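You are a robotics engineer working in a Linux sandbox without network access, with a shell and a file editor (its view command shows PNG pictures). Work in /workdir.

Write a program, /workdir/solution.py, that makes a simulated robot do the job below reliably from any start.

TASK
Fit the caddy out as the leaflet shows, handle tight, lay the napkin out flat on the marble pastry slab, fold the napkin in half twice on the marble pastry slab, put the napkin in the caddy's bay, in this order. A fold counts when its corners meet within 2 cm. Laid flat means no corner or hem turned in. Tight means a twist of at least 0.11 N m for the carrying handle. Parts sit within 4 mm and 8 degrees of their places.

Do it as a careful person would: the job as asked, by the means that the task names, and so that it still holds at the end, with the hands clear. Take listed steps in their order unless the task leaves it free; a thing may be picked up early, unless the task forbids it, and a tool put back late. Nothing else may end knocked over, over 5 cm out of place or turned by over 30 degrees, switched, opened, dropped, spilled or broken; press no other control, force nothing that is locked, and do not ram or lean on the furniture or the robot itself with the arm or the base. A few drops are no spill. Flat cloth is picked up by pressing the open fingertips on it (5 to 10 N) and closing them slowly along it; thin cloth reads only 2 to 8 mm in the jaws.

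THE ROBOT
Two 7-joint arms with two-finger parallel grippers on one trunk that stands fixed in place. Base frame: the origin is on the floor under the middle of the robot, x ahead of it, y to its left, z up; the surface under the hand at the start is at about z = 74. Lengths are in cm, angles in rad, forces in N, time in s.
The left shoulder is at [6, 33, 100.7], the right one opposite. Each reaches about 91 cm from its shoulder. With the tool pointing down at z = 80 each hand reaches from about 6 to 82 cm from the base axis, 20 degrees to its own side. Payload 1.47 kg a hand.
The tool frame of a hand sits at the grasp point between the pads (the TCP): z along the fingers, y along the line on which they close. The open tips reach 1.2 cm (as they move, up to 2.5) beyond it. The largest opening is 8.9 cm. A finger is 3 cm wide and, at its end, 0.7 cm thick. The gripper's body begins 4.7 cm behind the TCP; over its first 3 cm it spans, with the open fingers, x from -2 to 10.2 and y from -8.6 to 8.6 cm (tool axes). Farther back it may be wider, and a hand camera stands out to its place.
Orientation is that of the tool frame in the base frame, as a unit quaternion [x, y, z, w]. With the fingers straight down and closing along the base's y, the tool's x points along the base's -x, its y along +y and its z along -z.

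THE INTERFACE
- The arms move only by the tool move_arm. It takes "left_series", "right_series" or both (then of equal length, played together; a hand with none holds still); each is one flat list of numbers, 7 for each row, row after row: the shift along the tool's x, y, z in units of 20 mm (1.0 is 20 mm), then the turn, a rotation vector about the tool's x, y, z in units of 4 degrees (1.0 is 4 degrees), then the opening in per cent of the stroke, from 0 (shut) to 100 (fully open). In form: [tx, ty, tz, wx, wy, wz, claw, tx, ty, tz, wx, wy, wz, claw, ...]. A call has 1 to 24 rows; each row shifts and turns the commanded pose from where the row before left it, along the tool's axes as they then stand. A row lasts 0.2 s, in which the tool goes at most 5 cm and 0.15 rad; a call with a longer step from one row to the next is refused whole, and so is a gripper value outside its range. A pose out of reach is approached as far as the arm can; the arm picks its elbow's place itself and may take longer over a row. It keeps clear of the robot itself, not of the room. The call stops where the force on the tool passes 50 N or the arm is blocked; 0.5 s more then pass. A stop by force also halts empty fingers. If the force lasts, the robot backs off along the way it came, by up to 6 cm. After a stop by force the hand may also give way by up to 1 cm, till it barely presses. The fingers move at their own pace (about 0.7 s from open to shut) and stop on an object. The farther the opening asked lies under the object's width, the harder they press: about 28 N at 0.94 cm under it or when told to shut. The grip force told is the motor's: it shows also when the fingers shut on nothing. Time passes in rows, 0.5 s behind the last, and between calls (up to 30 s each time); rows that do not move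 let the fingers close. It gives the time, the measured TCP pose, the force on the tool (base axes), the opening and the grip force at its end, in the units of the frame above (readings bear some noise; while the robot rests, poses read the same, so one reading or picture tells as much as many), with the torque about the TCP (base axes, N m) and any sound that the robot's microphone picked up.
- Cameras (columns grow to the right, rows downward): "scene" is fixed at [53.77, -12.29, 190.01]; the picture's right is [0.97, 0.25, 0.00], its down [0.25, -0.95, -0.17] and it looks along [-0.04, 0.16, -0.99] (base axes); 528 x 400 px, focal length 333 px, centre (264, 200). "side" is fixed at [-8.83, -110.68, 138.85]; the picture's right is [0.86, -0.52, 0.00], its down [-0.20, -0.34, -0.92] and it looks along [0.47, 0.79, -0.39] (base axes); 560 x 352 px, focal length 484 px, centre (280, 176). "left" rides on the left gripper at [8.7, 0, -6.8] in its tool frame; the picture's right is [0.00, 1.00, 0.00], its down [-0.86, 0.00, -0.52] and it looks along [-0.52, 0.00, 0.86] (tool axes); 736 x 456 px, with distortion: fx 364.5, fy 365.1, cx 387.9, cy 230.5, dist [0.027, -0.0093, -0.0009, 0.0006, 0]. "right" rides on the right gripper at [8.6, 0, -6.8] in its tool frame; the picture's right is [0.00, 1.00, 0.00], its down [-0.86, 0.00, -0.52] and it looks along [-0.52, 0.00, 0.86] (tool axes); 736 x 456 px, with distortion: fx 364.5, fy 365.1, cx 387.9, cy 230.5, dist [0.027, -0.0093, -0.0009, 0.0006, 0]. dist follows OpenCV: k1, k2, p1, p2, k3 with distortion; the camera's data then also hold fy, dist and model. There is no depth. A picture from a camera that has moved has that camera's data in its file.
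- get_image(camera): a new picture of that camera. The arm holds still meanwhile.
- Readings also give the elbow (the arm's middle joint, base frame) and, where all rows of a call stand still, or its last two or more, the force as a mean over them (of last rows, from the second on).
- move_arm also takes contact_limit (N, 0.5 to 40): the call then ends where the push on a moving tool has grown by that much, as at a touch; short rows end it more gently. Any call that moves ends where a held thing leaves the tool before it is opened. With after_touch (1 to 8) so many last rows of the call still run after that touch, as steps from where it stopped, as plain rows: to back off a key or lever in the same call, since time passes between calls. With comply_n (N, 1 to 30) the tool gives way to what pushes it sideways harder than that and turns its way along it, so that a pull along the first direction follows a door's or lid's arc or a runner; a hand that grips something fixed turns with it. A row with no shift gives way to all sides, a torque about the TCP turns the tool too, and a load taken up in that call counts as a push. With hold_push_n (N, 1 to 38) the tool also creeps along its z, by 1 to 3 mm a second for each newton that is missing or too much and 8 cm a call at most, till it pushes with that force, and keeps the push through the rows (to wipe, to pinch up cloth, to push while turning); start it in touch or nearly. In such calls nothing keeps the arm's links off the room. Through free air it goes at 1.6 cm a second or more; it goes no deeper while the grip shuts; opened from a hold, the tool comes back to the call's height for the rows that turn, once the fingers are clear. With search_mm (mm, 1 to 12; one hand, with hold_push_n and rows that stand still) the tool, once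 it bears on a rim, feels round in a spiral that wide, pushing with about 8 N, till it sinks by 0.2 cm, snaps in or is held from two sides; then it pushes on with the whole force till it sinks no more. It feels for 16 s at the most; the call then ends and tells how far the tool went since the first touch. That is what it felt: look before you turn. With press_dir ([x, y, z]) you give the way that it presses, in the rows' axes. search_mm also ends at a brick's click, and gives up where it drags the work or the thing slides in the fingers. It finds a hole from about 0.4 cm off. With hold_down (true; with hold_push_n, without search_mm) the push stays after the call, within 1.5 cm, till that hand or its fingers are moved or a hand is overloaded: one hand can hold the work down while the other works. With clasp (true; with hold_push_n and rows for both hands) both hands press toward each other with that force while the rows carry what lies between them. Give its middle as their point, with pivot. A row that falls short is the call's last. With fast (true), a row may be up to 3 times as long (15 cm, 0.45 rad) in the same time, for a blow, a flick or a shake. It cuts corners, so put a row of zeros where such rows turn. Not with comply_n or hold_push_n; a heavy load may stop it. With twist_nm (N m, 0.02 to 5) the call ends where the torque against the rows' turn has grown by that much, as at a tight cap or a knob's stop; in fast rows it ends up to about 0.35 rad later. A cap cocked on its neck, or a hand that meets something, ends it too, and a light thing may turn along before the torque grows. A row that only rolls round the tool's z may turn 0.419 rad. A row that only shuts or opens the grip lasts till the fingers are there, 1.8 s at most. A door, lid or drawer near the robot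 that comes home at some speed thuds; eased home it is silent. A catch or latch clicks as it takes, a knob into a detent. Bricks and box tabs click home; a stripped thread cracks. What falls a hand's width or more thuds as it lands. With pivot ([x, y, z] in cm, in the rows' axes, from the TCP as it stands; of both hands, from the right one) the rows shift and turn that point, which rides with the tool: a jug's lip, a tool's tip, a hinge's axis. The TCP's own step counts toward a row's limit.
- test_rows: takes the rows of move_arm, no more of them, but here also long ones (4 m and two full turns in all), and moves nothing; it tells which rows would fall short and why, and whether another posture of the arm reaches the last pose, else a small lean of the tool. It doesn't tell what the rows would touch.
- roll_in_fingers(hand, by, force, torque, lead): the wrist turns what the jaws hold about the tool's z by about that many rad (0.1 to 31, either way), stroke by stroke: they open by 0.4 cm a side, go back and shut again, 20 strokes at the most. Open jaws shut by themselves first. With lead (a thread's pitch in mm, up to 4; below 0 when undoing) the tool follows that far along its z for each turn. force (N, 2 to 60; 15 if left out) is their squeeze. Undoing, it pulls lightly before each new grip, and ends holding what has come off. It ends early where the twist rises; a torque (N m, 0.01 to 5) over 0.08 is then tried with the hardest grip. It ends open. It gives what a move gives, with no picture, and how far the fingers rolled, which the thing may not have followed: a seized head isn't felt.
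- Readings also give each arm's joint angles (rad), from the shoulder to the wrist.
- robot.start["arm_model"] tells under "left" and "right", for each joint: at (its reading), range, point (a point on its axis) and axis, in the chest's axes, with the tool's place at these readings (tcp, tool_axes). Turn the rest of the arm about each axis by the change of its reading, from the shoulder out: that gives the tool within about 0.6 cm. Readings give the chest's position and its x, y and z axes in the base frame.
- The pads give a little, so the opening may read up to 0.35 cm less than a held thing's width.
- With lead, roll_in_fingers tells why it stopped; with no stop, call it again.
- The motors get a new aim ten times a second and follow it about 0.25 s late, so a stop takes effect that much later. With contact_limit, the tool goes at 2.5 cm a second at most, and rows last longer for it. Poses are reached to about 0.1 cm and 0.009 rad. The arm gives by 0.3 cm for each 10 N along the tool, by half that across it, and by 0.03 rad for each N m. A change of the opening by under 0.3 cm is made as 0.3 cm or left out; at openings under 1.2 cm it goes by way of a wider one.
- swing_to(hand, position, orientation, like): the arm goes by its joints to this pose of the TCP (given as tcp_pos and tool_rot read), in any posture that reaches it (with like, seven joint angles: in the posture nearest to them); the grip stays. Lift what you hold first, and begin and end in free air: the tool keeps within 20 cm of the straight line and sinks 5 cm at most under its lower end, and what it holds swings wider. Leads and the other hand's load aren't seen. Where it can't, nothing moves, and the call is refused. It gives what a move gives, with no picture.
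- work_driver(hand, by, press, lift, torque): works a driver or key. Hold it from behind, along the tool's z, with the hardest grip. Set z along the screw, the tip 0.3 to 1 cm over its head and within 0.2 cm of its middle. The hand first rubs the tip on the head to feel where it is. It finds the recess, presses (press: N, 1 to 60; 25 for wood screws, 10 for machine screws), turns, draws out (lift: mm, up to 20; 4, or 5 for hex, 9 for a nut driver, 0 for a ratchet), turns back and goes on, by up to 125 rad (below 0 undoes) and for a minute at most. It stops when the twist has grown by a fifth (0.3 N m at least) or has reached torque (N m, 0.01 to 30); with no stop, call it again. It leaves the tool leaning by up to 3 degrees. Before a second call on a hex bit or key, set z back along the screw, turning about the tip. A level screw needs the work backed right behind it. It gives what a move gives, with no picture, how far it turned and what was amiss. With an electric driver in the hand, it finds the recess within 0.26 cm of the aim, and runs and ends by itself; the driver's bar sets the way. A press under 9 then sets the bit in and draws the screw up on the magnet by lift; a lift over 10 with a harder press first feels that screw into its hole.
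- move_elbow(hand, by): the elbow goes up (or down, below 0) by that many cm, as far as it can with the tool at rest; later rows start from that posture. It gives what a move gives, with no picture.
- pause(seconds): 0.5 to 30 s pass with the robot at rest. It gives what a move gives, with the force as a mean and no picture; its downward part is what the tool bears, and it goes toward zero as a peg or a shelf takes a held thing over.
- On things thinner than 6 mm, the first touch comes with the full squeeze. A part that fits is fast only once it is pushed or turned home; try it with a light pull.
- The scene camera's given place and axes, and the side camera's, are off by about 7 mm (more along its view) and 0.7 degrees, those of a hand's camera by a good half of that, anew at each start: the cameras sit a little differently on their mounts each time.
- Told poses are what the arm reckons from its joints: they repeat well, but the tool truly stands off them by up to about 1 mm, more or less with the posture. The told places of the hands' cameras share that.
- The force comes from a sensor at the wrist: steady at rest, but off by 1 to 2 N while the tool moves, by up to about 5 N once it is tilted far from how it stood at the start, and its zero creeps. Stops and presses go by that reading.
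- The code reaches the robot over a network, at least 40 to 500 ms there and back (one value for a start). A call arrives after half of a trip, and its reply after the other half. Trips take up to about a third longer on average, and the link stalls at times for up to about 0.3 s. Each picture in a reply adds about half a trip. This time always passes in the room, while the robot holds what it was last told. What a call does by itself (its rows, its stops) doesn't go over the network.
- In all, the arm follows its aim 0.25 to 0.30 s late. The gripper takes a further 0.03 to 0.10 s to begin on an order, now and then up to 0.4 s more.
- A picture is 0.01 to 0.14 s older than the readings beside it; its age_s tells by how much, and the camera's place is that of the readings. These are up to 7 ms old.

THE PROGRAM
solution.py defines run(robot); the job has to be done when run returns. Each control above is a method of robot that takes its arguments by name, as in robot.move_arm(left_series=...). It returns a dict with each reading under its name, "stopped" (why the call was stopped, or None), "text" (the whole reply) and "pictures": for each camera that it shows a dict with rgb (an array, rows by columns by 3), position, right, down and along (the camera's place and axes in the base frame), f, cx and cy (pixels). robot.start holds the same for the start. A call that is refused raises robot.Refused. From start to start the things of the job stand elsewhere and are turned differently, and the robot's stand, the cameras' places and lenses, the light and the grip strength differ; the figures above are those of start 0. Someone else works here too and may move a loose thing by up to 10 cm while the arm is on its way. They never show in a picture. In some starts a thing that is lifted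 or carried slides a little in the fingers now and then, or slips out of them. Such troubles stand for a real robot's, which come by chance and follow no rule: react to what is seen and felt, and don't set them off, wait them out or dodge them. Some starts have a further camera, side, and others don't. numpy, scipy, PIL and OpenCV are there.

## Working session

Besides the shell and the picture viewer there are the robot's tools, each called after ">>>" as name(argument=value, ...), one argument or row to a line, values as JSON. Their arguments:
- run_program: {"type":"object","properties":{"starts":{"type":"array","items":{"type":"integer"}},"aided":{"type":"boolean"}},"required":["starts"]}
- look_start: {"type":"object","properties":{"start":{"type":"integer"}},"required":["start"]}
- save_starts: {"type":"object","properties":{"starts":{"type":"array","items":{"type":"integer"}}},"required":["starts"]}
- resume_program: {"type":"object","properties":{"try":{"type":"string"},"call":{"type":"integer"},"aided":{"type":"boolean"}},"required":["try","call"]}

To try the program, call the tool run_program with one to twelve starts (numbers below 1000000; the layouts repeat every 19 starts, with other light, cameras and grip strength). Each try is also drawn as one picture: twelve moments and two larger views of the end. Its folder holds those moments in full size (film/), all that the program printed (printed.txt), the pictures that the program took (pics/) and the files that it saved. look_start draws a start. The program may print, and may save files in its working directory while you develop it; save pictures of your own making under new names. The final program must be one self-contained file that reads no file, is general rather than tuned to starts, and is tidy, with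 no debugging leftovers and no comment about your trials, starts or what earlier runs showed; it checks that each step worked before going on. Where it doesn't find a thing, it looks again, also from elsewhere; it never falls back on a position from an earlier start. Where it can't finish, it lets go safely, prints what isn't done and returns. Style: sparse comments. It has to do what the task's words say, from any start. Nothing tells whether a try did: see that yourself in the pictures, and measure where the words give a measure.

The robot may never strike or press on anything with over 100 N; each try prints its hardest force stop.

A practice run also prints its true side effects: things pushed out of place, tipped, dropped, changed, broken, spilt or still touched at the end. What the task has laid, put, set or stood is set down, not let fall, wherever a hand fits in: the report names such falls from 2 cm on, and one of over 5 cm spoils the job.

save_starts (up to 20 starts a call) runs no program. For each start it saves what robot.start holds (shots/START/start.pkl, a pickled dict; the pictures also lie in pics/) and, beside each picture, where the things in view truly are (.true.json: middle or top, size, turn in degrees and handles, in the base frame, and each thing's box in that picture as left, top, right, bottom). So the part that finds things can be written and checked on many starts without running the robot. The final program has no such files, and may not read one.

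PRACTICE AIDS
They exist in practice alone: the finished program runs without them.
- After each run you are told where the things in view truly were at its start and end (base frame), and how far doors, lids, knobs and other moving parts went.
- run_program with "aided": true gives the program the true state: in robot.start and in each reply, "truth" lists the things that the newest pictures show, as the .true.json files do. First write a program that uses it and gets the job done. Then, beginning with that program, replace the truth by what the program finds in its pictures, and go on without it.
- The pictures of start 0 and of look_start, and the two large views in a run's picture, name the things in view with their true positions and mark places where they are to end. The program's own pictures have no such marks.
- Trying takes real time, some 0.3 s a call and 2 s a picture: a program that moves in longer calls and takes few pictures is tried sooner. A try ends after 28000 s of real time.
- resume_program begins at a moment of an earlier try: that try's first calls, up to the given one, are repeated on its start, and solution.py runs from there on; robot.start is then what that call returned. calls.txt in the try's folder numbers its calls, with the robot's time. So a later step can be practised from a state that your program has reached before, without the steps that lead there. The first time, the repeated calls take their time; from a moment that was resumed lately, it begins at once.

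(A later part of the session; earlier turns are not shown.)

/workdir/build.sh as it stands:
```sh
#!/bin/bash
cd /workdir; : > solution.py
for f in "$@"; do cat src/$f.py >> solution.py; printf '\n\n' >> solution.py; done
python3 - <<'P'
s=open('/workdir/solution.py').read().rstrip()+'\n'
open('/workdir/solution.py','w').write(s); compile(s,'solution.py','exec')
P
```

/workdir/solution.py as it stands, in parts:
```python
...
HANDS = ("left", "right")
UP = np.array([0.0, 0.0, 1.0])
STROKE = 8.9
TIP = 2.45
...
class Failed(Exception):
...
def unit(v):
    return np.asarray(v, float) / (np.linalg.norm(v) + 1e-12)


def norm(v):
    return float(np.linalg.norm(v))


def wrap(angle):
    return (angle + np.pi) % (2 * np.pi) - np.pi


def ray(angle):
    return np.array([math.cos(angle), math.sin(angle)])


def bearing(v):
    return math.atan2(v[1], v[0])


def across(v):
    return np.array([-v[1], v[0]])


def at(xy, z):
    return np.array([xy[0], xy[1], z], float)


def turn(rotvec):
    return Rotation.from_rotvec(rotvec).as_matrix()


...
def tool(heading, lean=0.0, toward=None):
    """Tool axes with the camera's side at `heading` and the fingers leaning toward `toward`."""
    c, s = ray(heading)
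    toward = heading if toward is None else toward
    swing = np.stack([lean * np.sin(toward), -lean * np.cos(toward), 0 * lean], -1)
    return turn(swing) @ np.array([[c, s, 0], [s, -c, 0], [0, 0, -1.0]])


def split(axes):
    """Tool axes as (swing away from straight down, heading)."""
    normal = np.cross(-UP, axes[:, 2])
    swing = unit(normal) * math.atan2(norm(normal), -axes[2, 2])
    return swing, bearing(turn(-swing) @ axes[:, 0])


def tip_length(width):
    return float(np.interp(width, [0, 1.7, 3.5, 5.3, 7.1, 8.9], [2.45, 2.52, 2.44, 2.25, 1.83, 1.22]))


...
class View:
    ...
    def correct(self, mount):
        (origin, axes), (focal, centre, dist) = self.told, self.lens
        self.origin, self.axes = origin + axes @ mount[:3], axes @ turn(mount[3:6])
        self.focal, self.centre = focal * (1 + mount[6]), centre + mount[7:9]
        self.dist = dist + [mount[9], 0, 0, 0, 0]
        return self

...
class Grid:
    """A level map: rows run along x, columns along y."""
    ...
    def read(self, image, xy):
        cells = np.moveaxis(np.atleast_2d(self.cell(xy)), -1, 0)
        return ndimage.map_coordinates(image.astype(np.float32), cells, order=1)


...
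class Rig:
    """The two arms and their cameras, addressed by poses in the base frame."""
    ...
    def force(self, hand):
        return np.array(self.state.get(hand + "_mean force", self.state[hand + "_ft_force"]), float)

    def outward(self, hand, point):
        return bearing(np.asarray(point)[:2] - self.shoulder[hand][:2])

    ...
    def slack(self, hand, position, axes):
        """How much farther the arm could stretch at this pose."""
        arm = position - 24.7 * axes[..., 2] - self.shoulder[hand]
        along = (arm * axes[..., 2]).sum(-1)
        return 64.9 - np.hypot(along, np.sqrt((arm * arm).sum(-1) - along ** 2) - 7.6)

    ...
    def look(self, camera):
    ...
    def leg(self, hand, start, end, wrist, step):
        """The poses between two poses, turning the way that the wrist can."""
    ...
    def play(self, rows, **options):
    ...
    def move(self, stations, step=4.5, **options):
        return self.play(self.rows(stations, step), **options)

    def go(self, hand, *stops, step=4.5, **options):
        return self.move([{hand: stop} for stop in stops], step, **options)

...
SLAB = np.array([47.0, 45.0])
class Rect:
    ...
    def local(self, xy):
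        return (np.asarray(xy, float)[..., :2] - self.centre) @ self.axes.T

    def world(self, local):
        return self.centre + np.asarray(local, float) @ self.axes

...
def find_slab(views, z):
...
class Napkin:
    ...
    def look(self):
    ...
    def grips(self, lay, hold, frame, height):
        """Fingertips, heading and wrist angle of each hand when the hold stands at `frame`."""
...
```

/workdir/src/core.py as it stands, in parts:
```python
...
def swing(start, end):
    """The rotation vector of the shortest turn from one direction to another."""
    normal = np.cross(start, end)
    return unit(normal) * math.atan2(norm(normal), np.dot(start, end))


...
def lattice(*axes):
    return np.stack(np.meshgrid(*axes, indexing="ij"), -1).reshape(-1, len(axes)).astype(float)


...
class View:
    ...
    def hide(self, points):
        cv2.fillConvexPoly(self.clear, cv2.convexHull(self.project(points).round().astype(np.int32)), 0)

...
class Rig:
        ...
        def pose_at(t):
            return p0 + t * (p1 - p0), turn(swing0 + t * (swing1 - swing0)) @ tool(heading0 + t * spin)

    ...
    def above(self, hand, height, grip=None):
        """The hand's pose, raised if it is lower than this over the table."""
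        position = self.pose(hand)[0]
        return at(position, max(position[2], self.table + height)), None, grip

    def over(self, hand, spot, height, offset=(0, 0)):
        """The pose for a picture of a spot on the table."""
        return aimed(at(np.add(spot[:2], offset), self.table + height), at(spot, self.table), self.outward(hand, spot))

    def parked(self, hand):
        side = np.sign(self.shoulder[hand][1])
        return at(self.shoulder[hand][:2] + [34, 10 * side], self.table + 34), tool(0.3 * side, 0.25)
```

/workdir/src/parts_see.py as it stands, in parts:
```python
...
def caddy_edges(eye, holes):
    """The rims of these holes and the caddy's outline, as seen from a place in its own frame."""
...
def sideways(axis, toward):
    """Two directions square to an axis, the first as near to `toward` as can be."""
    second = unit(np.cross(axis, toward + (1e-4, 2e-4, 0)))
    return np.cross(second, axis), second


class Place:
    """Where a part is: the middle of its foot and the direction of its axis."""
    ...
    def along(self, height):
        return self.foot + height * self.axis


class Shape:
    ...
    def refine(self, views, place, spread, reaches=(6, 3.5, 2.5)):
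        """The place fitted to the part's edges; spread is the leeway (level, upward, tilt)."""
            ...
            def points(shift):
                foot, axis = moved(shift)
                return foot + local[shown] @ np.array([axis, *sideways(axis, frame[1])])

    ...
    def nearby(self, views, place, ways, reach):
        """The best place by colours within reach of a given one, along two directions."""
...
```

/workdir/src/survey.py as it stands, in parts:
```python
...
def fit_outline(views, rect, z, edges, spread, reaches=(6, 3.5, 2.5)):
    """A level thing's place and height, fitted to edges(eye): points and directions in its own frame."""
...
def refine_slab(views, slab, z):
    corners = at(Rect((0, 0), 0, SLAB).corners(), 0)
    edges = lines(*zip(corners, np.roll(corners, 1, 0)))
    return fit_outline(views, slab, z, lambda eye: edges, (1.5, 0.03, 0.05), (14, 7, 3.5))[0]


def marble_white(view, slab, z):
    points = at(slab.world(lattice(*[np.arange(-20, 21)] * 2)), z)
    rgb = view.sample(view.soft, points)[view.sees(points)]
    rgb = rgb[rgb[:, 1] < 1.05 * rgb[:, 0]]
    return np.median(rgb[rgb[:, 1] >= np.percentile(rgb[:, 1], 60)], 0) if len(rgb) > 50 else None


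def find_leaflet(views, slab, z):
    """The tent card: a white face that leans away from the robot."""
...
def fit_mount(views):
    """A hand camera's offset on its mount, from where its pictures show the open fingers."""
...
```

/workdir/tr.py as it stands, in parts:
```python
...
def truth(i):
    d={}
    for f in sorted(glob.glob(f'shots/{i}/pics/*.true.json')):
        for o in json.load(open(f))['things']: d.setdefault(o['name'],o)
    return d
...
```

```bash
cd /workdir && cat > src/room.py <<'E'
# ---------------------------------------------------------------- room for the hands

# The hand behind its fingers as spheres (x, y, z, radius) in the tool's axes.
BODY = np.array([(0, 0, -6.7, 2.0), (0, 3.3, -6.7, 2.0), (0, -3.3, -6.7, 2.0), (0, 6.5, -6.8, 2.2),
                 (0, -6.5, -6.8, 2.2), (4.2, 0, -7.0, 2.3), (8.0, 1.6, -7.1, 2.5), (8.0, -1.6, -7.1, 2.5),
                 (6, 0, -12, 3.0), (0, 0, -12, 4.4), (0, 0, -18, 5.2), (0, 0, -25, 5.5)])
FOREARM = np.array([7.6, 15.0, 23.0, 31.0])
ARM_RADII = np.concatenate([BODY[:, 3], np.full(len(FOREARM), 6.0)])
WRIST_RANGE = 2.85
AMPLE = 3.0


def finger_shape(width):
    y, tip = width / 2, tip_length(width)
    one = np.array([(x, y + 0.38, tip - 0.4, 0.42) for x in (-1.1, 0, 1.1)]
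                   + [(x, y + 0.6, tip - 1.7, 0.62) for x in (-0.9, 0.9)]
                   + [(x, y + 1.1, tip - 3.4, 1.1) for x in (-0.5, 0.5)] + [(0, y + 2.0, -3.4, 1.9)])
    return np.concatenate([one, one * (1, -1, 1, 1)])


class Room:
    """Boxes with rounded sides that the hands keep clear of, and ways between them."""

    def __init__(self, rig):
        self.rig, self.boxes = rig, {}

    def add(self, name, rect, top, radius=0.0):
        self.boxes[name] = rect, top, radius

    def distance(self, points, skip=()):
        nearest = np.full(points.shape[:-1], 99.0)
        for name, (rect, top, radius) in self.boxes.items():
            if name not in skip:
                beside = np.linalg.norm(np.maximum(abs(rect.local(points)) - rect.size / 2, 0), axis=-1)
                nearest = np.minimum(nearest, np.hypot(np.maximum(beside - radius, 0), np.maximum(points[..., 2] - top, 0)))
        return nearest

    def arm(self, hand, positions, axes):
        body = positions[:, None] + BODY[:, :3] @ axes.transpose(0, 2, 1)
        back = unit(self.rig.shoulder[hand] + 12 * UP - body[:, -1])
        return np.concatenate([body, body[:, -1:] + FOREARM[:, None] * back[:, None]], 1)

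    def margins(self, hand, positions, axes, front, skip=(), floor=None):
        """The least room left in each pose by the arm and by the spheres at its front."""
        arm, ahead = self.arm(hand, positions, axes), positions[:, None] + front[:, :3] @ axes.transpose(0, 2, 1)
        room = [self.rig.slack(hand, positions, axes),
                (self.distance(np.concatenate([arm, ahead], 1), skip) - np.append(ARM_RADII, front[:, 3])).min(1),
                (arm[..., 2] - ARM_RADII).min(1) - max(self.rig.table, floor or 0)]
        if floor:
            room.append((ahead[..., 2] - front[:, 3]).min(1) - floor + 0.4)
        return np.min(room, axis=0)

    def travel(self, hand, goal, front, floor, skip=(), grip=None):
        """Takes a hand to a pose by the lowest way that is free."""
        rig = self.rig
        start, ways = rig.pose(hand), []
        lowest = min((p + front[:, :3] @ axes.T)[:, 2].min() - p[2] for p, axes in (start, goal)) - front[:, 3].min()
        halfway = rig.leg(hand, start, goal, rig.wrist(hand), 1)[1](0.5)[1]
        aside = at(across(unit((goal[0] - start[0])[:2])), 0)
        for lift, detour in sorted(lattice((0, 2.5, 5, 8, 12, 17, 26), (0, -6, 6, -12, 12)), key=lambda way: abs(way) @ (1, 0.4)):
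            first, last = (at(p, max(p[2], floor + 0.7 - lowest + lift)) for p in (start[0], goal[0]))
            way = [(first, start[1]), ((first + last) / 2 + detour * aside, halfway, grip), (last, goal[1]), goal]
            trace = rig.trace([{hand: stop} for stop in way[:3]], 1.5)[hand]
            positions, axes = (np.array(column) for column in list(zip(*trace))[:2])
            level = np.linalg.norm(positions[:, None, :2] - [first[:2], last[:2]], axis=-1).min(1) > 1.0
            level |= np.array([min(norm(r - start[1]), norm(r - goal[1])) > 0.2 for r in axes])
            margin = self.margins(hand, positions, axes, front, skip)[level].min(initial=AMPLE)
            ways.append((margin - 0.01 * len(ways), way))
            if margin > 1.0:
                break
        rig.go(hand, *max(ways, key=lambda way: way[0])[1])

    def postures(self, grips, leans, front):
        """For hands given as (fingertips, heading, wrist) the best of their (lean, toward): score and axes."""
        options = []
        for hand, (tips, heading, wrist) in grips.items():
            choices = np.array(leans(hand, tips, heading))
            axes = tool(heading, choices[:, 0], choices[:, 1])
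            positions = tips - TIP * axes[..., 2]
            margin = np.minimum(self.margins(hand, positions, axes, front), min(AMPLE, 10 * (WRIST_RANGE - abs(wrist))))
            options.append((margin, choices[:, 0] ** 2, axes, self.arm(hand, positions, axes)))
        score, cost = options[0][:2]
        if len(options) == 2:
            (margin0, cost0, _, arm0), (margin1, cost1, _, arm1) = options
            apart = np.linalg.norm(arm0[:, None, :, None] - arm1[None, :, None], axis=-1)
            apart = (apart - ARM_RADII[:, None] - ARM_RADII).min((2, 3))
            score, cost = np.minimum(np.minimum.outer(margin0, margin1), apart - 1.0), np.add.outer(cost0, cost1)
        best = np.unravel_index(np.argmax(score - 2 * cost + 4 * np.minimum(score, 1)), score.shape)
        return float(score[best] - 0.5 * cost[best]), {hand: option[2][i] for hand, option, i in zip(grips, options, best)}


def calibrate(rig, hand, spot):
    """Finds how a camera sits on its mount, with bare marble behind the fingers."""
    for heading in rig.outward(hand, spot) + np.array([0.0, 0.5]):
        views = []
        for height in (21, 14):
            rig.go(hand, (at(spot + 0.25 * height * ray(heading), rig.table + height), tool(heading, 0.4), 100))
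            views.append(rig.look(hand))
        rig.mount[hand] = fit_mount(views)
        if rig.mount[hand] is not None:
            return


def survey(rig, room):
    """Finds the slab, the leaflet and the table's height, and calibrates the cameras on the way."""
    for shift in ((0, 0), (10, 0), (0, 12), (0, -12)):
        spots = {hand: rig.shoulder[hand][:2] * (1, 0.75) + (43, 0) + shift for hand in HANDS}
        rig.move([{hand: rig.above(hand, 34, 100) for hand in HANDS},
                  {hand: rig.over(hand, spots[hand], 52, (-10, 0)) for hand in HANDS}])
        views = [rig.look(camera) for camera in ("left", "right", "scene")]
        slab, bare = find_slab(views, rig.table)
        if slab:
            break
    else:
        raise Failed("the marble slab was not found")
    rig.move([{hand: rig.over(hand, spots[hand] * (1, 0.6) + (27, 10), 44, (-36, spots[hand][1] / 2)) for hand in HANDS}])
    views += [rig.look(hand) for hand in HANDS]
    rig.move([{hand: rig.parked(hand) for hand in HANDS}])
    for hand in HANDS:
        calibrate(rig, hand, bare)
        if hand == "right":
            rig.go(hand, (at(bare, rig.table + 5), tool(rig.outward(hand, bare))))
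            if rig.go(hand, (at(bare, rig.table - 1), None), step=0.4, contact_limit=2):
                rig.call("pause", seconds=0.5)
                rig.table = rig.pose(hand)[0][2] - tip_length(rig.width(hand)) + 0.03 * rig.force(hand)[2]
        rig.go(hand, rig.above(hand, 16), rig.parked(hand))
    for view in views:
        view.correct(np.zeros(6) if rig.mount.get(view.hand) is None else rig.mount[view.hand])
    slab = refine_slab([view for view in views if view.hand], slab, rig.table)
    for view in views:
        white = marble_white(view, slab, rig.table)
        view.white = rig.white.setdefault(view.hand or "scene", np.array([215.0, 205, 190]) if white is None else white)
    leaflet = find_leaflet(views, slab, rig.table)
    log(rig, 'survey', slab.centre, slab.angle, rig.table, 'leaf', leaflet and (leaflet.centre, np.degrees(leaflet.angle)), find_leaflet.info, rig.mount, rig.white)
    if leaflet is None:
        raise Failed("the leaflet was not found")
    for level in range(1, 5):
        room.add(f"leaflet {level}", Rect(leaflet.centre, leaflet.angle, (LEAFLET[0] * (1.25 - level / 4), LEAFLET[1])),
                 rig.table + LEAFLET_HEIGHT * level / 4, 0.3)
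    return slab, views
E
cat > src/parts_do.py <<'E'
# ---------------------------------------------------------------- fitting the caddy out

# For each part: how far above its foot the fingertips end, and its width there.
GRASPS = {"handle": (8.0, 2.6), "salt shaker": (3.0, 3.4), "pepper shaker": (3.0, 3.4),
          "toothpick holder": (2.7, 2.8), "mustard pot": (1.9, 4.4), "lid": (1.3, 1.05)}
DEPTHS = dict.fromkeys(HOLES, 1.2) | {"handle": 0.8, "lid": 0.6}
HOVER = 2.5
SURE = 0.55


def percent(width):
    return 100 * width / STROKE


class Fitter:
    """Puts the parts into the caddy with one hand, in the leaflet's order."""

    def __init__(self, rig, room, slab, views):
        self.rig, self.room, self.slab, self.hand = rig, room, slab, "left"
        self.places, self.seated = {}, set()
        self.find_caddy([view for view in views if view.hand])

    def free_holes(self):
        return [name for name in HOLES if name not in self.seated]

    def note_caddy(self, caddy, top):
        self.caddy, self.top = caddy, top
        width, length = CADDY
        for name, centre, size in (("row", (0, HOLE_ROW), (width, 5.8)), ("end", (0, 0.4 - length / 2), (width, 0.8)),
                                   ("side", (width / 2 - 0.4, 0), (0.8, length)),
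                                   ("other side", (0.4 - width / 2, 0), (0.8, length))):
            self.room.add("caddy " + name, Rect(caddy.world(centre), caddy.angle, size), top)
        for name in self.seated:
            self.note(name, self.seat(name))

    def note(self, name, place):
        shape, self.places[name] = SHAPES[name], place
        middle, lean = place.along(shape.height / 2), math.sin(place.tilt)
        self.room.add(name, Rect(middle, bearing(place.axis), (shape.height * lean, 0)),
                      max(place.along(shape.height)[2], place.foot[2]) + shape.radius * lean, shape.radius)

    def seat(self, name):
        if name == "lid":
            return Place(self.seat("mustard pot").along(SHAPES["mustard pot"].height - DEPTHS[name]))
        return Place(at(self.caddy.world((HOLES[name][0], HOLE_ROW)), self.top - DEPTHS[name]))

    def reach(self, pose, front=None, skip=(), grip=None):
        front = finger_shape(max(self.rig.width(self.hand), STROKE * (grip or 0) / 100)) if front is None else front
        self.room.travel(self.hand, pose, front, self.rig.table + CADDY_TOP, skip, grip)

    def view_from(self, spot, height, offset):
        self.reach(self.rig.over(self.hand, spot, height, offset))
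        return self.rig.look(self.hand)

    def find_caddy(self, views):
        for shift in ((0, 40), (10, 25), (-5, 55), None):
            found = find_caddy(views, self.rig.table, self.free_holes())
            log(self.rig, 'caddy', find_caddy.info, found and (found[0].centre, np.degrees(found[0].angle), found[1]), TRUTH.get('table caddy'))
            if found:
                return self.note_caddy(*found)
            if shift:
                views = [self.view_from(self.slab.centre + shift, 48, (-6, 0))]
        raise Failed("the caddy was not found")

    def search(self, names, spot):
        """Looks at a spot from three sides and notes those of the parts that are there."""
        rig = self.rig
        views = [self.view_from(spot, 43, offset) for offset in ((-4, -22), (12, 0), (-2, 20))]
        grid = Grid(spot, 36, 0.5, rig.table)
        allowed = self.room.distance(grid.points, [name for name in self.room.boxes if "leaflet" not in name]) > 1
        for name in names:
            shape, floors = SHAPES[name], rig.table + np.array([0, 1, 1.7])
            place = shape.search(views, grid, allowed, floors, (0,))
            if place.score < 0.72:
                other = shape.search(views, grid, allowed, floors, (0.5, np.pi / 2))
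                log(rig, ' other', other.foot, other.axis, other.info)
                place = other if other.tilt > 0.2 and other.score > place.score + 0.03 else place
            log(rig, 'found', NPIC[0], name, place.foot, place.axis, place.info, 'ERR', err(name, place))
            if place.score > SURE:
                self.note(name, place)

    def locate(self, name):
        aside = self.caddy.centre + 20 * unit(self.caddy.centre - self.slab.centre)
        for spot in (aside, self.caddy.centre, aside + (0, 15), aside + (12, 0)):
            if name not in self.places:
                self.search([other for other in SHAPES if other not in self.places], spot)
        if name not in self.places:
            raise Failed(f"the {name} was not found")
        return self.places[name]

    def best_pose(self, name, feet, turns, held, front, floor, cost=0.0):
        """Of the poses that put a held part's foot at these places, turned so, the one with most room."""
        rig, hand = self.rig, self.hand
        axes = turns @ held[1].T
        positions = feet - axes @ held[0]
        margin = np.minimum(self.room.margins(hand, positions, axes, front, [name], floor),
                            self.room.margins(hand, positions + 6 * UP, axes, front, [name]))
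        wrist = np.array([wrap(split(r)[1] - rig.outward(hand, p)) for p, r in zip(positions, axes)])
        margin = np.minimum(margin, 10 * (WRIST_RANGE - abs(wrist)))
        merit = np.minimum(margin, 0.3) * 8 + np.minimum(margin, 1.5) - cost - 0.03 * abs(wrist - rig.wrist(hand))
        best = np.argmax(merit)
        return merit[best], margin[best], (positions[best], axes[best])

    def setting(self, name, held, foot, floor):
        """The best pose to set a held part upright at a place."""
        turns = turn(np.outer(np.radians(np.arange(0, 360, 7.5)), UP))
        return self.best_pose(name, foot, turns, held, finger_shape(GRASPS[name][1] + 0.9), floor)

    def grasp(self, name, place):
        """The best pose to take a part at, and how wide to open for it."""
        height, width = GRASPS[name]
        lowest = min(place.foot[2], place.along(SHAPES[name].height)[2]) - SHAPES[name].radius * math.sin(place.tilt)
        spins = bearing(place.axis) + np.radians(np.arange(0, 360, 10))
        turns, options = turn(swing(UP, place.axis)) @ turn(np.outer(spins, UP)), []
        for cock in (0, 0.2, -0.2, 0.35, -0.35, 0.55, 0.7, -0.55, -0.7):
            frame = tool(0, cock).T
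            held = tip_length(width) * UP - frame @ (height * UP), frame
            fits = self.setting(name, held, self.seat(name).foot, self.top)[1] > 0.3
            for gap in (1.8, 1.0):
                options.append((*self.best_pose(name, place.foot, turns, held, finger_shape(width + gap), lowest,
                                                2 * abs(cock) + 0.8 * (not fits) + 0.5 * (gap < 1.5)), width + gap))
        _, margin, pose, opening = max(options, key=lambda option: option[0])
        log(self.rig, ' grasp', margin, pose[0], split(pose[1]), opening)
        if margin < -0.3:
            raise Failed(f"there is no room to take the {name}")
        return pose, opening

    def forget(self, name):
        self.places.pop(name, None)
        self.room.boxes.pop(name, None)
        self.seated.discard(name)

    def take(self, name):
        """Grips a part where a last look shows it; gives its place, or None if that failed."""
        rig, hand, shape = self.rig, self.hand, SHAPES[name]
        for _ in range(3):
            before = self.locate(name)
            (position, axes), opening = self.grasp(name, before)
            back = UP * (shape.height - GRASPS[name][0] + 3.0 if before.tilt < 1 else 6.0)
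            self.reach((position + back, axes), grip=percent(opening))
            view = rig.look(hand)
            upright = before.tilt < 0.05
            place = shape.refine([view], shape.nearby([view], before, np.eye(3)[:2], 0.5),
                                 (0.5, 0.25, 0.002 if upright else 0.08), (12, 8, 5, 3))
            log(rig, 'close', NPIC[0], name, place.foot - before.foot, place.axis, place.info, 'ERR', err(name, place))
            if place.score < SURE:
                self.forget(name)
                continue
            self.note(name, place)
            if norm(place.foot - before.foot) > 1.0:
                continue
            change = turn(swing(before.axis, place.axis))
            position, axes = place.foot + change @ (position - before.foot), change @ axes
            rig.go(hand, (position + back - 1.5 * UP, axes))
            touched = rig.go(hand, (position, axes), step=0.6, contact_limit=4)
            if touched and rig.pose(hand)[0][2] > position[2] + 0.6:
                return None
            rig.go(hand, (None, None, 0))
            log(rig, ' shut', rig.width(hand), touched, rig.force(hand), rig.pose(hand)[0] - position)
            return place if self.holds(name) else None
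        return None

    def holds(self, name):
        return abs(self.rig.width(self.hand) - GRASPS[name][1] + 0.1) < 0.55

    def held(self, place):
        """A part's foot and axes as seen from the tool."""
        position, axes = self.rig.pose(self.hand)
        return axes.T @ (place.foot - position), axes.T @ turn(swing(UP, place.axis))

    def placed(self, held):
        position, axes = self.rig.pose(self.hand)
        return Place(position + axes @ held[0], axes @ held[1][:, 2])

    def carry(self, name, held, pose):
        shape = SHAPES[name]
        load = [(*(held[0] + z * held[1][:, 2]), shape.radius) for z in np.arange(0, shape.height, 1.5)]
        self.reach(pose, np.concatenate([finger_shape(GRASPS[name][1]), load]), [name])

    def inspect(self, name, held):
        """Looks at the held part and at where it goes; gives how it is held and the goal."""
        rig, shape = self.rig, SHAPES[name]
        view, expected = rig.look(self.hand), self.placed(held)
        place = shape.refine([view], expected, (0.3, 0.3, 0.05), (16, 10, 6, 3.5))
        log(rig, 'held', NPIC[0], name, view.pose[1].T @ (place.foot - expected.foot), view.pose[1].T @ place.axis, place.info, rig.width(self.hand), 'ERR', err(name, place))
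        ring = (np.array([ray(angle) for angle in np.arange(0, 6.3, 0.4)]) @ np.array(sideways(place.axis, UP)))
        for pair in zip(shape.profile, shape.profile[1:]):
            view.hide(np.concatenate([place.along(z) + (r + 0.12) * ring for z, r in pair]))
        caddy, top, share = fit_outline([view], self.caddy, self.top, lambda eye: caddy_edges(eye, self.free_holes()),
                                        (0.5, 0.02, 0.15), (12, 8, 5, 3))
        log(rig, ' caddy', caddy.centre - self.caddy.centre, np.degrees(caddy.angle - self.caddy.angle), top, share)
        self.note_caddy(caddy, top)
        goal = self.seat(name)
        if name == "lid":
            pot = SHAPES["mustard pot"].refine([view], self.seat("mustard pot"), (0.2, 0.03, 0.002), (8, 5, 3))
            log(rig, ' pot', pot.foot - goal.foot, pot.info, 'ERR', err('mustard pot', pot))
            goal = Place(at(pot.foot, goal.foot[2]))
        return self.held(place), goal

    def lower(self, name, held, foot, depth):
        """Lowers the held part until it bears; gives how far above `foot` it ended."""
        rig, hand = self.rig, self.hand
        axes = turn(swing(self.placed(held).axis, UP)) @ rig.pose(hand)[1]
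        position = foot - axes @ held[0]
        rig.move([{hand: (position + (depth + 0.7) * UP, axes), "step": 1.5}, {hand: (), "rows": 1}])
        rig.go(hand, (position - 0.8 * UP, axes), step=0.2, contact_limit=3)
        gap = self.placed(held).foot[2] - foot[2]
        log(rig, ' lowered', gap, rig.force(hand), self.placed(held).foot - foot)
        if gap > max(depth - 0.25, 0.3):
            rig.play({hand: [[0] * 7] * 3}, hold_push_n=6, search_mm=3, press_dir=list(axes.T @ -UP))
            gap = self.placed(held).foot[2] - foot[2]
            log(rig, ' searched', gap, rig.force(hand), self.placed(held).foot - foot, rig.state['text'][-300:])
        return gap

    def release(self, name):
        rig, hand = self.rig, self.hand
        rig.move([{hand: (None, None, percent(GRASPS[name][1] + 1.0)), "rows": 3}])
        rig.go(hand, (rig.pose(hand)[0] + (SHAPES[name].height - GRASPS[name][0] + 3.0) * UP,), step=2.5)

    def tighten(self):
        rig, hand = self.rig, self.hand
        for _ in range(4):
            rig.call("roll_in_fingers", hand=hand, by=25, force=20, torque=0.16, lead=LEAD)
            log(rig, 'roll', rig.pose(hand)[0], rig.width(hand), rig.state['stopped'], [l for l in rig.state['text'].split('\n') if not l.startswith(('left_', 'right_', 'chest'))])
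            if 'rose' in rig.state['text'] or 'tight' in rig.state['text']:
                break

    def put(self, name, place):
        rig, hand = self.rig, self.hand
        held = self.held(place)
        _, margin, pose = self.setting(name, held, self.seat(name).foot, self.top)
        if margin < 0.1:
            foot = at(self.caddy.world(BAY_CENTRE), self.top - BAY_DEPTH)
            _, margin, pose = self.setting(name, held, foot, foot[2])
            self.carry(name, held, (pose[0] + HOVER * UP, pose[1]))
            self.lower(name, held, foot, 0.8)
            self.note(name, Place(self.placed(held).foot))
            return self.release(name)
        log(rig, ' setting', margin, pose[0], split(pose[1]))
        self.carry(name, held, (pose[0] + (DEPTHS[name] + HOVER) * UP, pose[1]))
        held, goal = self.inspect(name, held)
        self.lower(name, held, goal.foot, DEPTHS[name])
        if name == "handle":
            self.tighten()
        self.release(name)
        place = SHAPES[name].refine([rig.look(hand)], goal, (0.3, 0.3, 0.05), (12, 8, 5, 3))
        log(rig, 'seated', NPIC[0], name, place.foot - goal.foot, place.axis, place.info, 'ERR', err(name, place), 'GOAL', err(name, goal))
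        self.seated.add(name)
        self.note(name, goal)

    def fit_out(self):
        for name in SHAPES:
            for _ in range(4):
                if name in self.seated:
                    break
                try:
                    place = self.take(name)
                    if place:
                        self.put(name, place)
                        continue
                except Halted as halt:
                    log(self.rig, 'HALT', halt)
                self.release(name)
                self.forget(name)
E
cat > src/dbg.py <<'E'
import pickle, time, traceback
T0 = time.time(); LOG = open('log.txt', 'w')
def fmt(x):
    if isinstance(x, (np.ndarray, float, np.floating)): return np.round(x, 2).tolist()
    if isinstance(x, (tuple, list)): return [fmt(y) for y in x]
    if isinstance(x, dict): return {k: fmt(y) for k, y in x.items() if k not in ('box', 'size', 'name')}
    return x
def log(rig, *a):
    print('[%.0f/%.0f]' % (rig.state['time_s'], time.time() - T0), *[fmt(x) for x in a], file=LOG, flush=True)
TRUTH = {}
NPIC = [0]
def err(name, place):
    o = TRUTH.get({'handle': 'carrying handle', 'lid': 'mustard pot lid'}.get(name, name))
    return o and (place.along(SHAPES[name].height / 2) - o['centre'], o['tilt'])
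def picture(self, camera):
    reply = self.robot.get_image(camera=camera)
    picture = reply["pictures"][camera]
    for o in reply.get('truth') or []: TRUTH[o['name']] = o
    args = (camera, self.pose(camera), self.width(camera)) if camera in HANDS else ()
    NPIC[0] += 1
    pic = dict(picture); pic['rgb'] = cv2.imencode('.png', np.asarray(pic['rgb']))[1]
    pickle.dump(dict(picture=pic, args=args, mount=self.mount.get(camera), white=self.white.get(camera), table=self.table, truth=reply.get('truth'), time=self.state['time_s']), open('view_%03d_%s.pkl' % (NPIC[0], camera), 'wb'))
    return picture
Rig.picture = picture
_call = Rig.call
def call(self, name, **kw):
    try: return _call(self, name, **kw)
    finally:
        for line in self.state['text'].split('\n'):
            if 'out of reach' in line or 'sound' in line or 'clear of' in line or ('stop' in line and 'as was asked' not in line and 'so far' not in line): log(self, '  !', line[:200])
Rig.call = call
E
cat > src/exp5.py <<'E'
import random
LEAD = random.choice([1.0, 1.25, 1.5])
def run(robot):
    rig = Rig(robot); room = Room(rig)
    try:
        slab, views = survey(rig, room); log(rig, 'lead', LEAD, TRUTH.get('caddy leaflet'), TRUTH.get('marble pastry slab'))
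        fitter = Fitter(rig, room, slab, views)
        fitter.fit_out()
        fitter.view_from(fitter.caddy.centre, 35, (0, 0))
    except Exception:
        log(rig, traceback.format_exc())
E
./build.sh core survey room parts_see parts_do dbg exp5
cat > fake.py <<'E'
"""Kinematics-only stand-in for the robot, to catch plain bugs; pictures come from a callback."""
import numpy as np, pickle
from scipy.spatial.transform import Rotation as R
class Fake:
    class Refused(Exception): pass
    def __init__(s,start):
        s.start=start; s.st={k:v for k,v in start.items() if k!='pictures'}; s.t=0
    def out(s): return dict(s.st,stopped=None,text='',time_s=s.t)
    def move_arm(s,**k):
        for h in ('left','right'):
            if h+'_series' in k:
                rows=np.reshape(k[h+'_series'],(-1,7)); assert 1<=len(rows)<=24
                p=np.array(s.st[h+'_tcp_pos'],float); r=R.from_quat(s.st[h+'_tool_rot'])
                for w in rows:
                    assert np.linalg.norm(w[:3])*2<=5 and np.radians(np.linalg.norm(w[3:6])*4)<=0.15,w
                    p=p+r.apply(w[:3]*2); r=r*R.from_rotvec(np.radians(w[3:6]*4))
                s.st[h+'_tcp_pos']=p; s.st[h+'_tool_rot']=r.as_quat(); s.st[h+'_gripper_width']=max(rows[-1,6]*0.089,getattr(s,'thick',0.2))
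                x=r.as_matrix()[:,0]; sh=np.array([6,33 if h=='left' else -33]); a=np.arctan2(x[1],x[0])-np.arctan2(p[1]-sh[1],p[0]-sh[0])
                s.st[h+'_joint angles']=[0]*6+[(a+np.pi)%(2*np.pi)-np.pi]
        s.t+=0.2*len(rows)+0.8; return s.out()
    def pause(s,seconds): s.t+=seconds; return s.out()
    def roll_in_fingers(s,**k): return dict(s.out(),text='tight')
    def get_image(s,camera): return dict(pictures={camera:s.start['pictures'][camera]})
E
cat > t5.py <<'E'
import sys,os,time; from tr import *; from fake import Fake
src=open('solution.py').read(); os.chdir('/tmp'); ns={}; exec(compile(src,'solution.py','exec'),ns); globals().update(ns); os.chdir('/workdir')
TN={'handle':'carrying handle','lid':'mustard pot lid'}
for i in map(int,sys.argv[1:]):
    T=truth(i); rob=Fake(start(i)); rig=Rig(rob); room=Room(rig); ns['LOG']=open(os.devnull,'w'); slab=Rect(T['marble pastry slab']['top'],0,SLAB)
    L=T.get('caddy leaflet')
    if L:
        for level in range(1,5): room.add(f"leaflet {level}", Rect(L['centre'], np.radians(L['yaw']+90), (LEAFLET[0] * (1.25 - level / 4), LEAFLET[1])), 74+ LEAFLET_HEIGHT * level / 4, 0.3)
    rig.move([{h:rig.parked(h) for h in HANDS}])
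    f=Fitter.__new__(Fitter); f.rig,f.room,f.slab,f.hand,f.places,f.seated=rig,room,slab,'left',{},set(); c=T['table caddy']; f.note_caddy(Rect(c['centre'],np.radians(c['yaw']),CADDY),76.8)
    for n,sh in SHAPES.items():
        o=T.get(TN.get(n,n))
        if o is None: continue
        t=np.radians(o['tilt']); ax=np.array([0,np.sin(t),np.cos(t)]); f.note(n,Place(np.array(o['centre'])-ax*sh.height/2,ax))
    out=[]; t0=time.time()
    for n in list(f.places):
        p=f.places[n]
        try: pose,op=f.grasp(n,p)
        except Failed as e: out.append(str(e)); continue
        f.reach((pose[0]+6*UP,pose[1]),grip=percent(op)); rig.go('left',pose); held=f.held(p); _,m,q=f.setting(n,held,f.seat(n).foot,f.top)
        tr=[]; _go=rig.go; rig.go=lambda h,*w,**k:(tr.extend(w),_go(h,*w,**k))[1]
        f.carry(n,held,(q[0]+3.7*UP,q[1])); rig.go=_go; rig.go('left',q); f.seated.add(n); f.note(n,f.seat(n)); rig.go('left',(q[0]+6*UP,))
        out.append('%s l%.0f h%.0f o%.1f>h%.0f m%.1f up%.0f'%(n[:3],np.degrees(norm(split(pose[1])[0])),np.degrees(split(pose[1])[1]),op-GRASPS[n][1],np.degrees(split(q[1])[1]),m,tr[0][0][2]-pose[0][2]))
    print(i,' | '.join(out),'t%.0f cpu%.1f'%(rob.t,time.time()-t0))
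E
python3 t5.py $(seq 0 18)
```

```text
0 han l0 h10 o1.8>h-35 m7.2 up5 | sal l0 h10 o1.8>h-35 m1.9 up5 | pep l0 h-20 o1.8>h-5 m1.7 up8 | too l0 h30 o1.8>h-158 m1.3 up5 | mus l0 h-110 o1.8>h-162 m0.8 up5 | lid l0 h-120 o1.8>h-165 m0.7 up11 t68 cpu0.6
1 han l0 h10 o1.8>h-35 m7.2 up5 | sal l0 h0 o1.8>h-45 m1.9 up5 | pep l0 h20 o1.8>h-63 m1.5 up15 | too l0 h-20 o1.8>h85 m1.3 up5 | mus l0 h140 o1.8>h95 m0.8 up5 | lid l0 h120 o1.8>h90 m0.7 up11 t64 cpu0.7
2 han l0 h10 o1.8>h-20 m7.2 up5 | sal l11 h50 o1.8>h35 m1.6 up5 | pep l11 h70 o1.8>h85 m1.6 up5 | too l0 h100 o1.8>h-65 m1.3 up11 | mus l0 h-20 o1.8>h-72 m0.8 up11 | lid l0 h-40 o1.8>h-70 m0.7 up15 t67 cpu0.8
3 han l0 h0 o1.8>h-45 m7.2 up5 | sal l0 h-30 o1.8>h-53 m1.8 up5 | pep l0 h-10 o1.8>h-10 m1.5 up11 | too l0 h20 o1.8>h-153 m1.3 up5 | mus l0 h-100 o1.8>h-152 m0.8 up5 | lid l0 h-110 o1.8>h-155 m0.7 up11 t68 cpu0.6
4 han l0 h0 o1.8>h-22 m4.8 up5 | sal l0 h-20 o1.8>h-42 m1.6 up5 | pep l0 h-20 o1.8>h-162 m1.6 up8 | too l0 h60 o1.8>h22 m1.3 up5 | mus l0 h40 o1.8>h25 m0.8 up8 | lid l0 h40 o1.8>h32 m0.7 up11 t63 cpu0.5
5 han l0 h10 o1.8>h-12 m7.2 up5 | sal l0 h70 o1.8>h62 m1.9 up5 | pep l0 h80 o1.8>h72 m1.6 up11 | too l0 h80 o1.8>h-70 m1.3 up11 | mus l0 h-40 o1.8>h-70 m0.8 up11 | lid l0 h-70 o1.8>h-92 m0.7 up11 t66 cpu0.6
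6 han l0 h20 o1.8>h-10 m3.7 up5 | sal l11 h20 o1.8>h35 m1.6 up5 | pep l70 h-90 o1.8>h90 m1.5 up9 | too l0 h110 o1.8>h-70 m1.3 up11 | mus l0 h-30 o1.8>h-75 m0.8 up11 | lid l0 h-120 o1.8>h-150 m0.7 up15 t72 cpu0.7
7 han l0 h10 o1.8>h-13 m4.1 up2 | sal l0 h0 o1.8>h-22 m1.6 up5 | pep l0 h0 o1.8>h82 m1.7 up5 | too l0 h20 o1.8>h-63 m1.3 up11 | mus l29 h-20 o1.8>h-65 m0.8 up8 | lid l0 h-40 o1.8>h-63 m0.7 up11 t64 cpu0.7
8 han l0 h10 o1.8>h-13 m3.9 up5 | sal l0 h60 o1.8>h52 m1.9 up5 | pep l0 h70 o1.8>h78 m1.7 up5 | too l0 h90 o1.8>h-75 m1.3 up11 | mus l0 h-40 o1.8>h-78 m0.8 up11 | lid l0 h-20 o1.8>h-50 m0.7 up11 t66 cpu0.7
9 han l0 h10 o1.8>h-20 m6.5 up5 | sal l11 h10 o1.8>h-43 m1.6 up5 | pep l0 h0 o1.8>h-165 m1.6 up8 | too l0 h-140 o1.8>h-20 m1.3 up5 | mus l0 h20 o1.8>h-10 m0.8 up5 | lid l0 h10 o1.8>h-5 m0.7 up11 t61 cpu0.6
10 han l0 h0 o1.8>h-30 m7.2 up5 | sal l0 h-20 o1.8>h-42 m1.5 up5 | pep l0 h-10 o1.8>h-145 m1.6 up15 | too l0 h-120 o1.8>h-0 m1.3 up5 | mus l0 h30 o1.8>h8 m0.8 up5 | lid l0 h20 o1.8>h5 m0.7 up11 t62 cpu0.6
11 han l0 h0 o1.8>h-23 m7.2 up2 | sal l0 h0 o1.8>h-38 m1.9 up5 | pep l0 h-20 o1.8>h70 m1.6 up5 | too l0 h80 o1.8>h-78 m1.3 up11 | mus l0 h-50 o1.8>h-95 m0.8 up11 | lid l0 h-80 o1.8>h-110 m0.7 up11 t67 cpu0.6
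12 han l0 h20 o1.8>h-10 m7.2 up2 | sal l0 h-40 o1.8>h-33 m1.9 up5 | pep l0 h0 o1.8>h82 m1.5 up5 | too l0 h50 o1.8>h-62 m1.3 up11 | mus l0 h-20 o1.8>h-80 m0.8 up8 | lid l0 h-70 o1.8>h-108 m0.7 up11 t62 cpu0.7
13 han l0 h10 o1.8>h-20 m7.2 up2 | sal l11 h20 o1.8>h12 m1.6 up5 | pep l0 h50 o1.8>h72 m1.6 up11 | too l0 h90 o1.8>h-75 m1.3 up11 | mus l0 h-30 o1.8>h-83 m0.8 up11 | lid l0 h-30 o1.8>h-68 m0.7 up11 t67 cpu0.6
14 han l0 h20 o1.8>h-3 m7.2 up5 | sal l11 h30 o1.8>h-128 m1.5 up5 | pep l0 h-40 o1.8>h-153 m1.7 up11 | too l0 h-130 o1.8>h-3 m1.3 up5 | mus l0 h30 o1.8>h-0 m0.8 up5 | lid l0 h10 o1.8>h-5 m0.7 up11 t65 cpu0.7
15 han l0 h10 o1.8>h-28 m7.2 up5 | sal l0 h20 o1.8>h-33 m1.9 up11 | pep l0 h50 o1.8>h-70 m1.6 up5 | too l0 h-40 o1.8>h72 m1.3 up5 | mus l0 h110 o1.8>h80 m0.8 up5 | lid l0 h100 o1.8>h78 m0.7 up11 t65 cpu0.7
16 han l0 h0 o1.8>h-30 m5.9 up2 | sal l0 h0 o1.8>h-22 m1.9 up5 | pep l11 h-20 o1.8>h93 m1.6 up5 | too l0 h50 o1.8>h-62 m1.3 up11 | mus l0 h-30 o1.8>h-68 m0.8 up8 | lid l0 h-40 o1.8>h-63 m0.7 up11 t65 cpu0.7
17 han l0 h20 o1.8>h-10 m7.2 up2 | sal l11 h60 o1.8>h37 m1.6 up5 | pep l0 h70 o1.8>h77 m1.6 up5 | too l0 h90 o1.8>h-68 m1.3 up15 | mus l0 h-20 o1.8>h-72 m0.8 up11 | lid l0 h-30 o1.8>h-68 m0.7 up11 t66 cpu0.6
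18 han l0 h10 o1.8>h-13 m7.2 up5 | sal l0 h20 o1.8>h-33 m1.9 up5 | pep l0 h-10 o1.8>h72 m1.5 up5 | too l0 h80 o1.8>h-70 m1.3 up11 | mus l29 h-50 o1.8>h-80 m0.8 up8 | lid l0 h-80 o1.8>h-110 m0.7 up11 t65 cpu0.6
```

```bash
cd /workdir && python3 - <<'E'
s=open('src/room.py').read()
a=s.index("        halfway = rig.leg"); b=s.index("            trace = rig.trace([{hand: stop}")
s=s[:a]+'''        pose_at = rig.leg(hand, start, goal, rig.wrist(hand), 1)[1]
        aside = at(across(unit((goal[0] - start[0])[:2])), 0)
        options = lattice((0, 1.5, 3, 5, 8, 12, 17, 26), (0, -6, 6, -12, 12), (0.5, 1, 0))
        for lift, detour, turned in sorted(options, key=lambda option: abs(option) @ (1, 0.15, 0)):
            first, last = (at(p, max(p[2], floor + 0.7 - lowest + lift)) for p in (start[0], goal[0]))
            way = [(first, start[1]), ((first + last) / 2 + detour * aside, pose_at(turned)[1], grip), (last, goal[1]), goal]
'''+s[b:]
s=s.replace("if margin > 1.0:","if margin > 0.65:").replace("margin - 0.01 * len(ways)","margin - 0.002 * len(ways)")
open('src/room.py','w').write(s)
E
./build.sh core survey room parts_see parts_do dbg exp5; python3 t5.py 1 2 5 6 17
```

```text
1 han l0 h10 o1.8>h-35 m7.2 up5 | sal l0 h0 o1.8>h-45 m1.9 up4 | pep l0 h20 o1.8>h-63 m1.5 up11 | too l0 h-20 o1.8>h85 m1.3 up3 | mus l0 h140 o1.8>h95 m0.8 up6 | lid l0 h120 o1.8>h90 m0.7 up6 t64 cpu0.9
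2 han l0 h10 o1.8>h-20 m7.2 up2 | sal l11 h50 o1.8>h35 m1.6 up4 | pep l11 h70 o1.8>h85 m1.6 up4 | too l0 h100 o1.8>h-65 m1.3 up8 | mus l0 h-20 o1.8>h-72 m0.8 up6 | lid l0 h-40 o1.8>h-70 m0.7 up11 t66 cpu0.9
5 han l0 h10 o1.8>h-12 m7.2 up2 | sal l0 h70 o1.8>h62 m1.9 up4 | pep l0 h80 o1.8>h72 m1.6 up8 | too l0 h80 o1.8>h-70 m1.3 up8 | mus l0 h-40 o1.8>h-70 m0.8 up6 | lid l0 h-70 o1.8>h-92 m0.7 up4 t64 cpu0.8
6 han l0 h20 o1.8>h-10 m3.7 up2 | sal l11 h20 o1.8>h35 m1.6 up4 | pep l70 h-90 o1.8>h90 m1.5 up7 | too l0 h110 o1.8>h-70 m1.3 up8 | mus l0 h-30 o1.8>h-75 m0.8 up6 | lid l0 h-120 o1.8>h-150 m0.7 up11 t71 cpu0.9
17 han l0 h20 o1.8>h-10 m7.2 up2 | sal l11 h60 o1.8>h37 m1.6 up4 | pep l0 h70 o1.8>h77 m1.6 up4 | too l0 h90 o1.8>h-68 m1.3 up11 | mus l0 h-20 o1.8>h-72 m0.8 up11 | lid l0 h-30 o1.8>h-68 m0.7 up4 t65 cpu1.0
```

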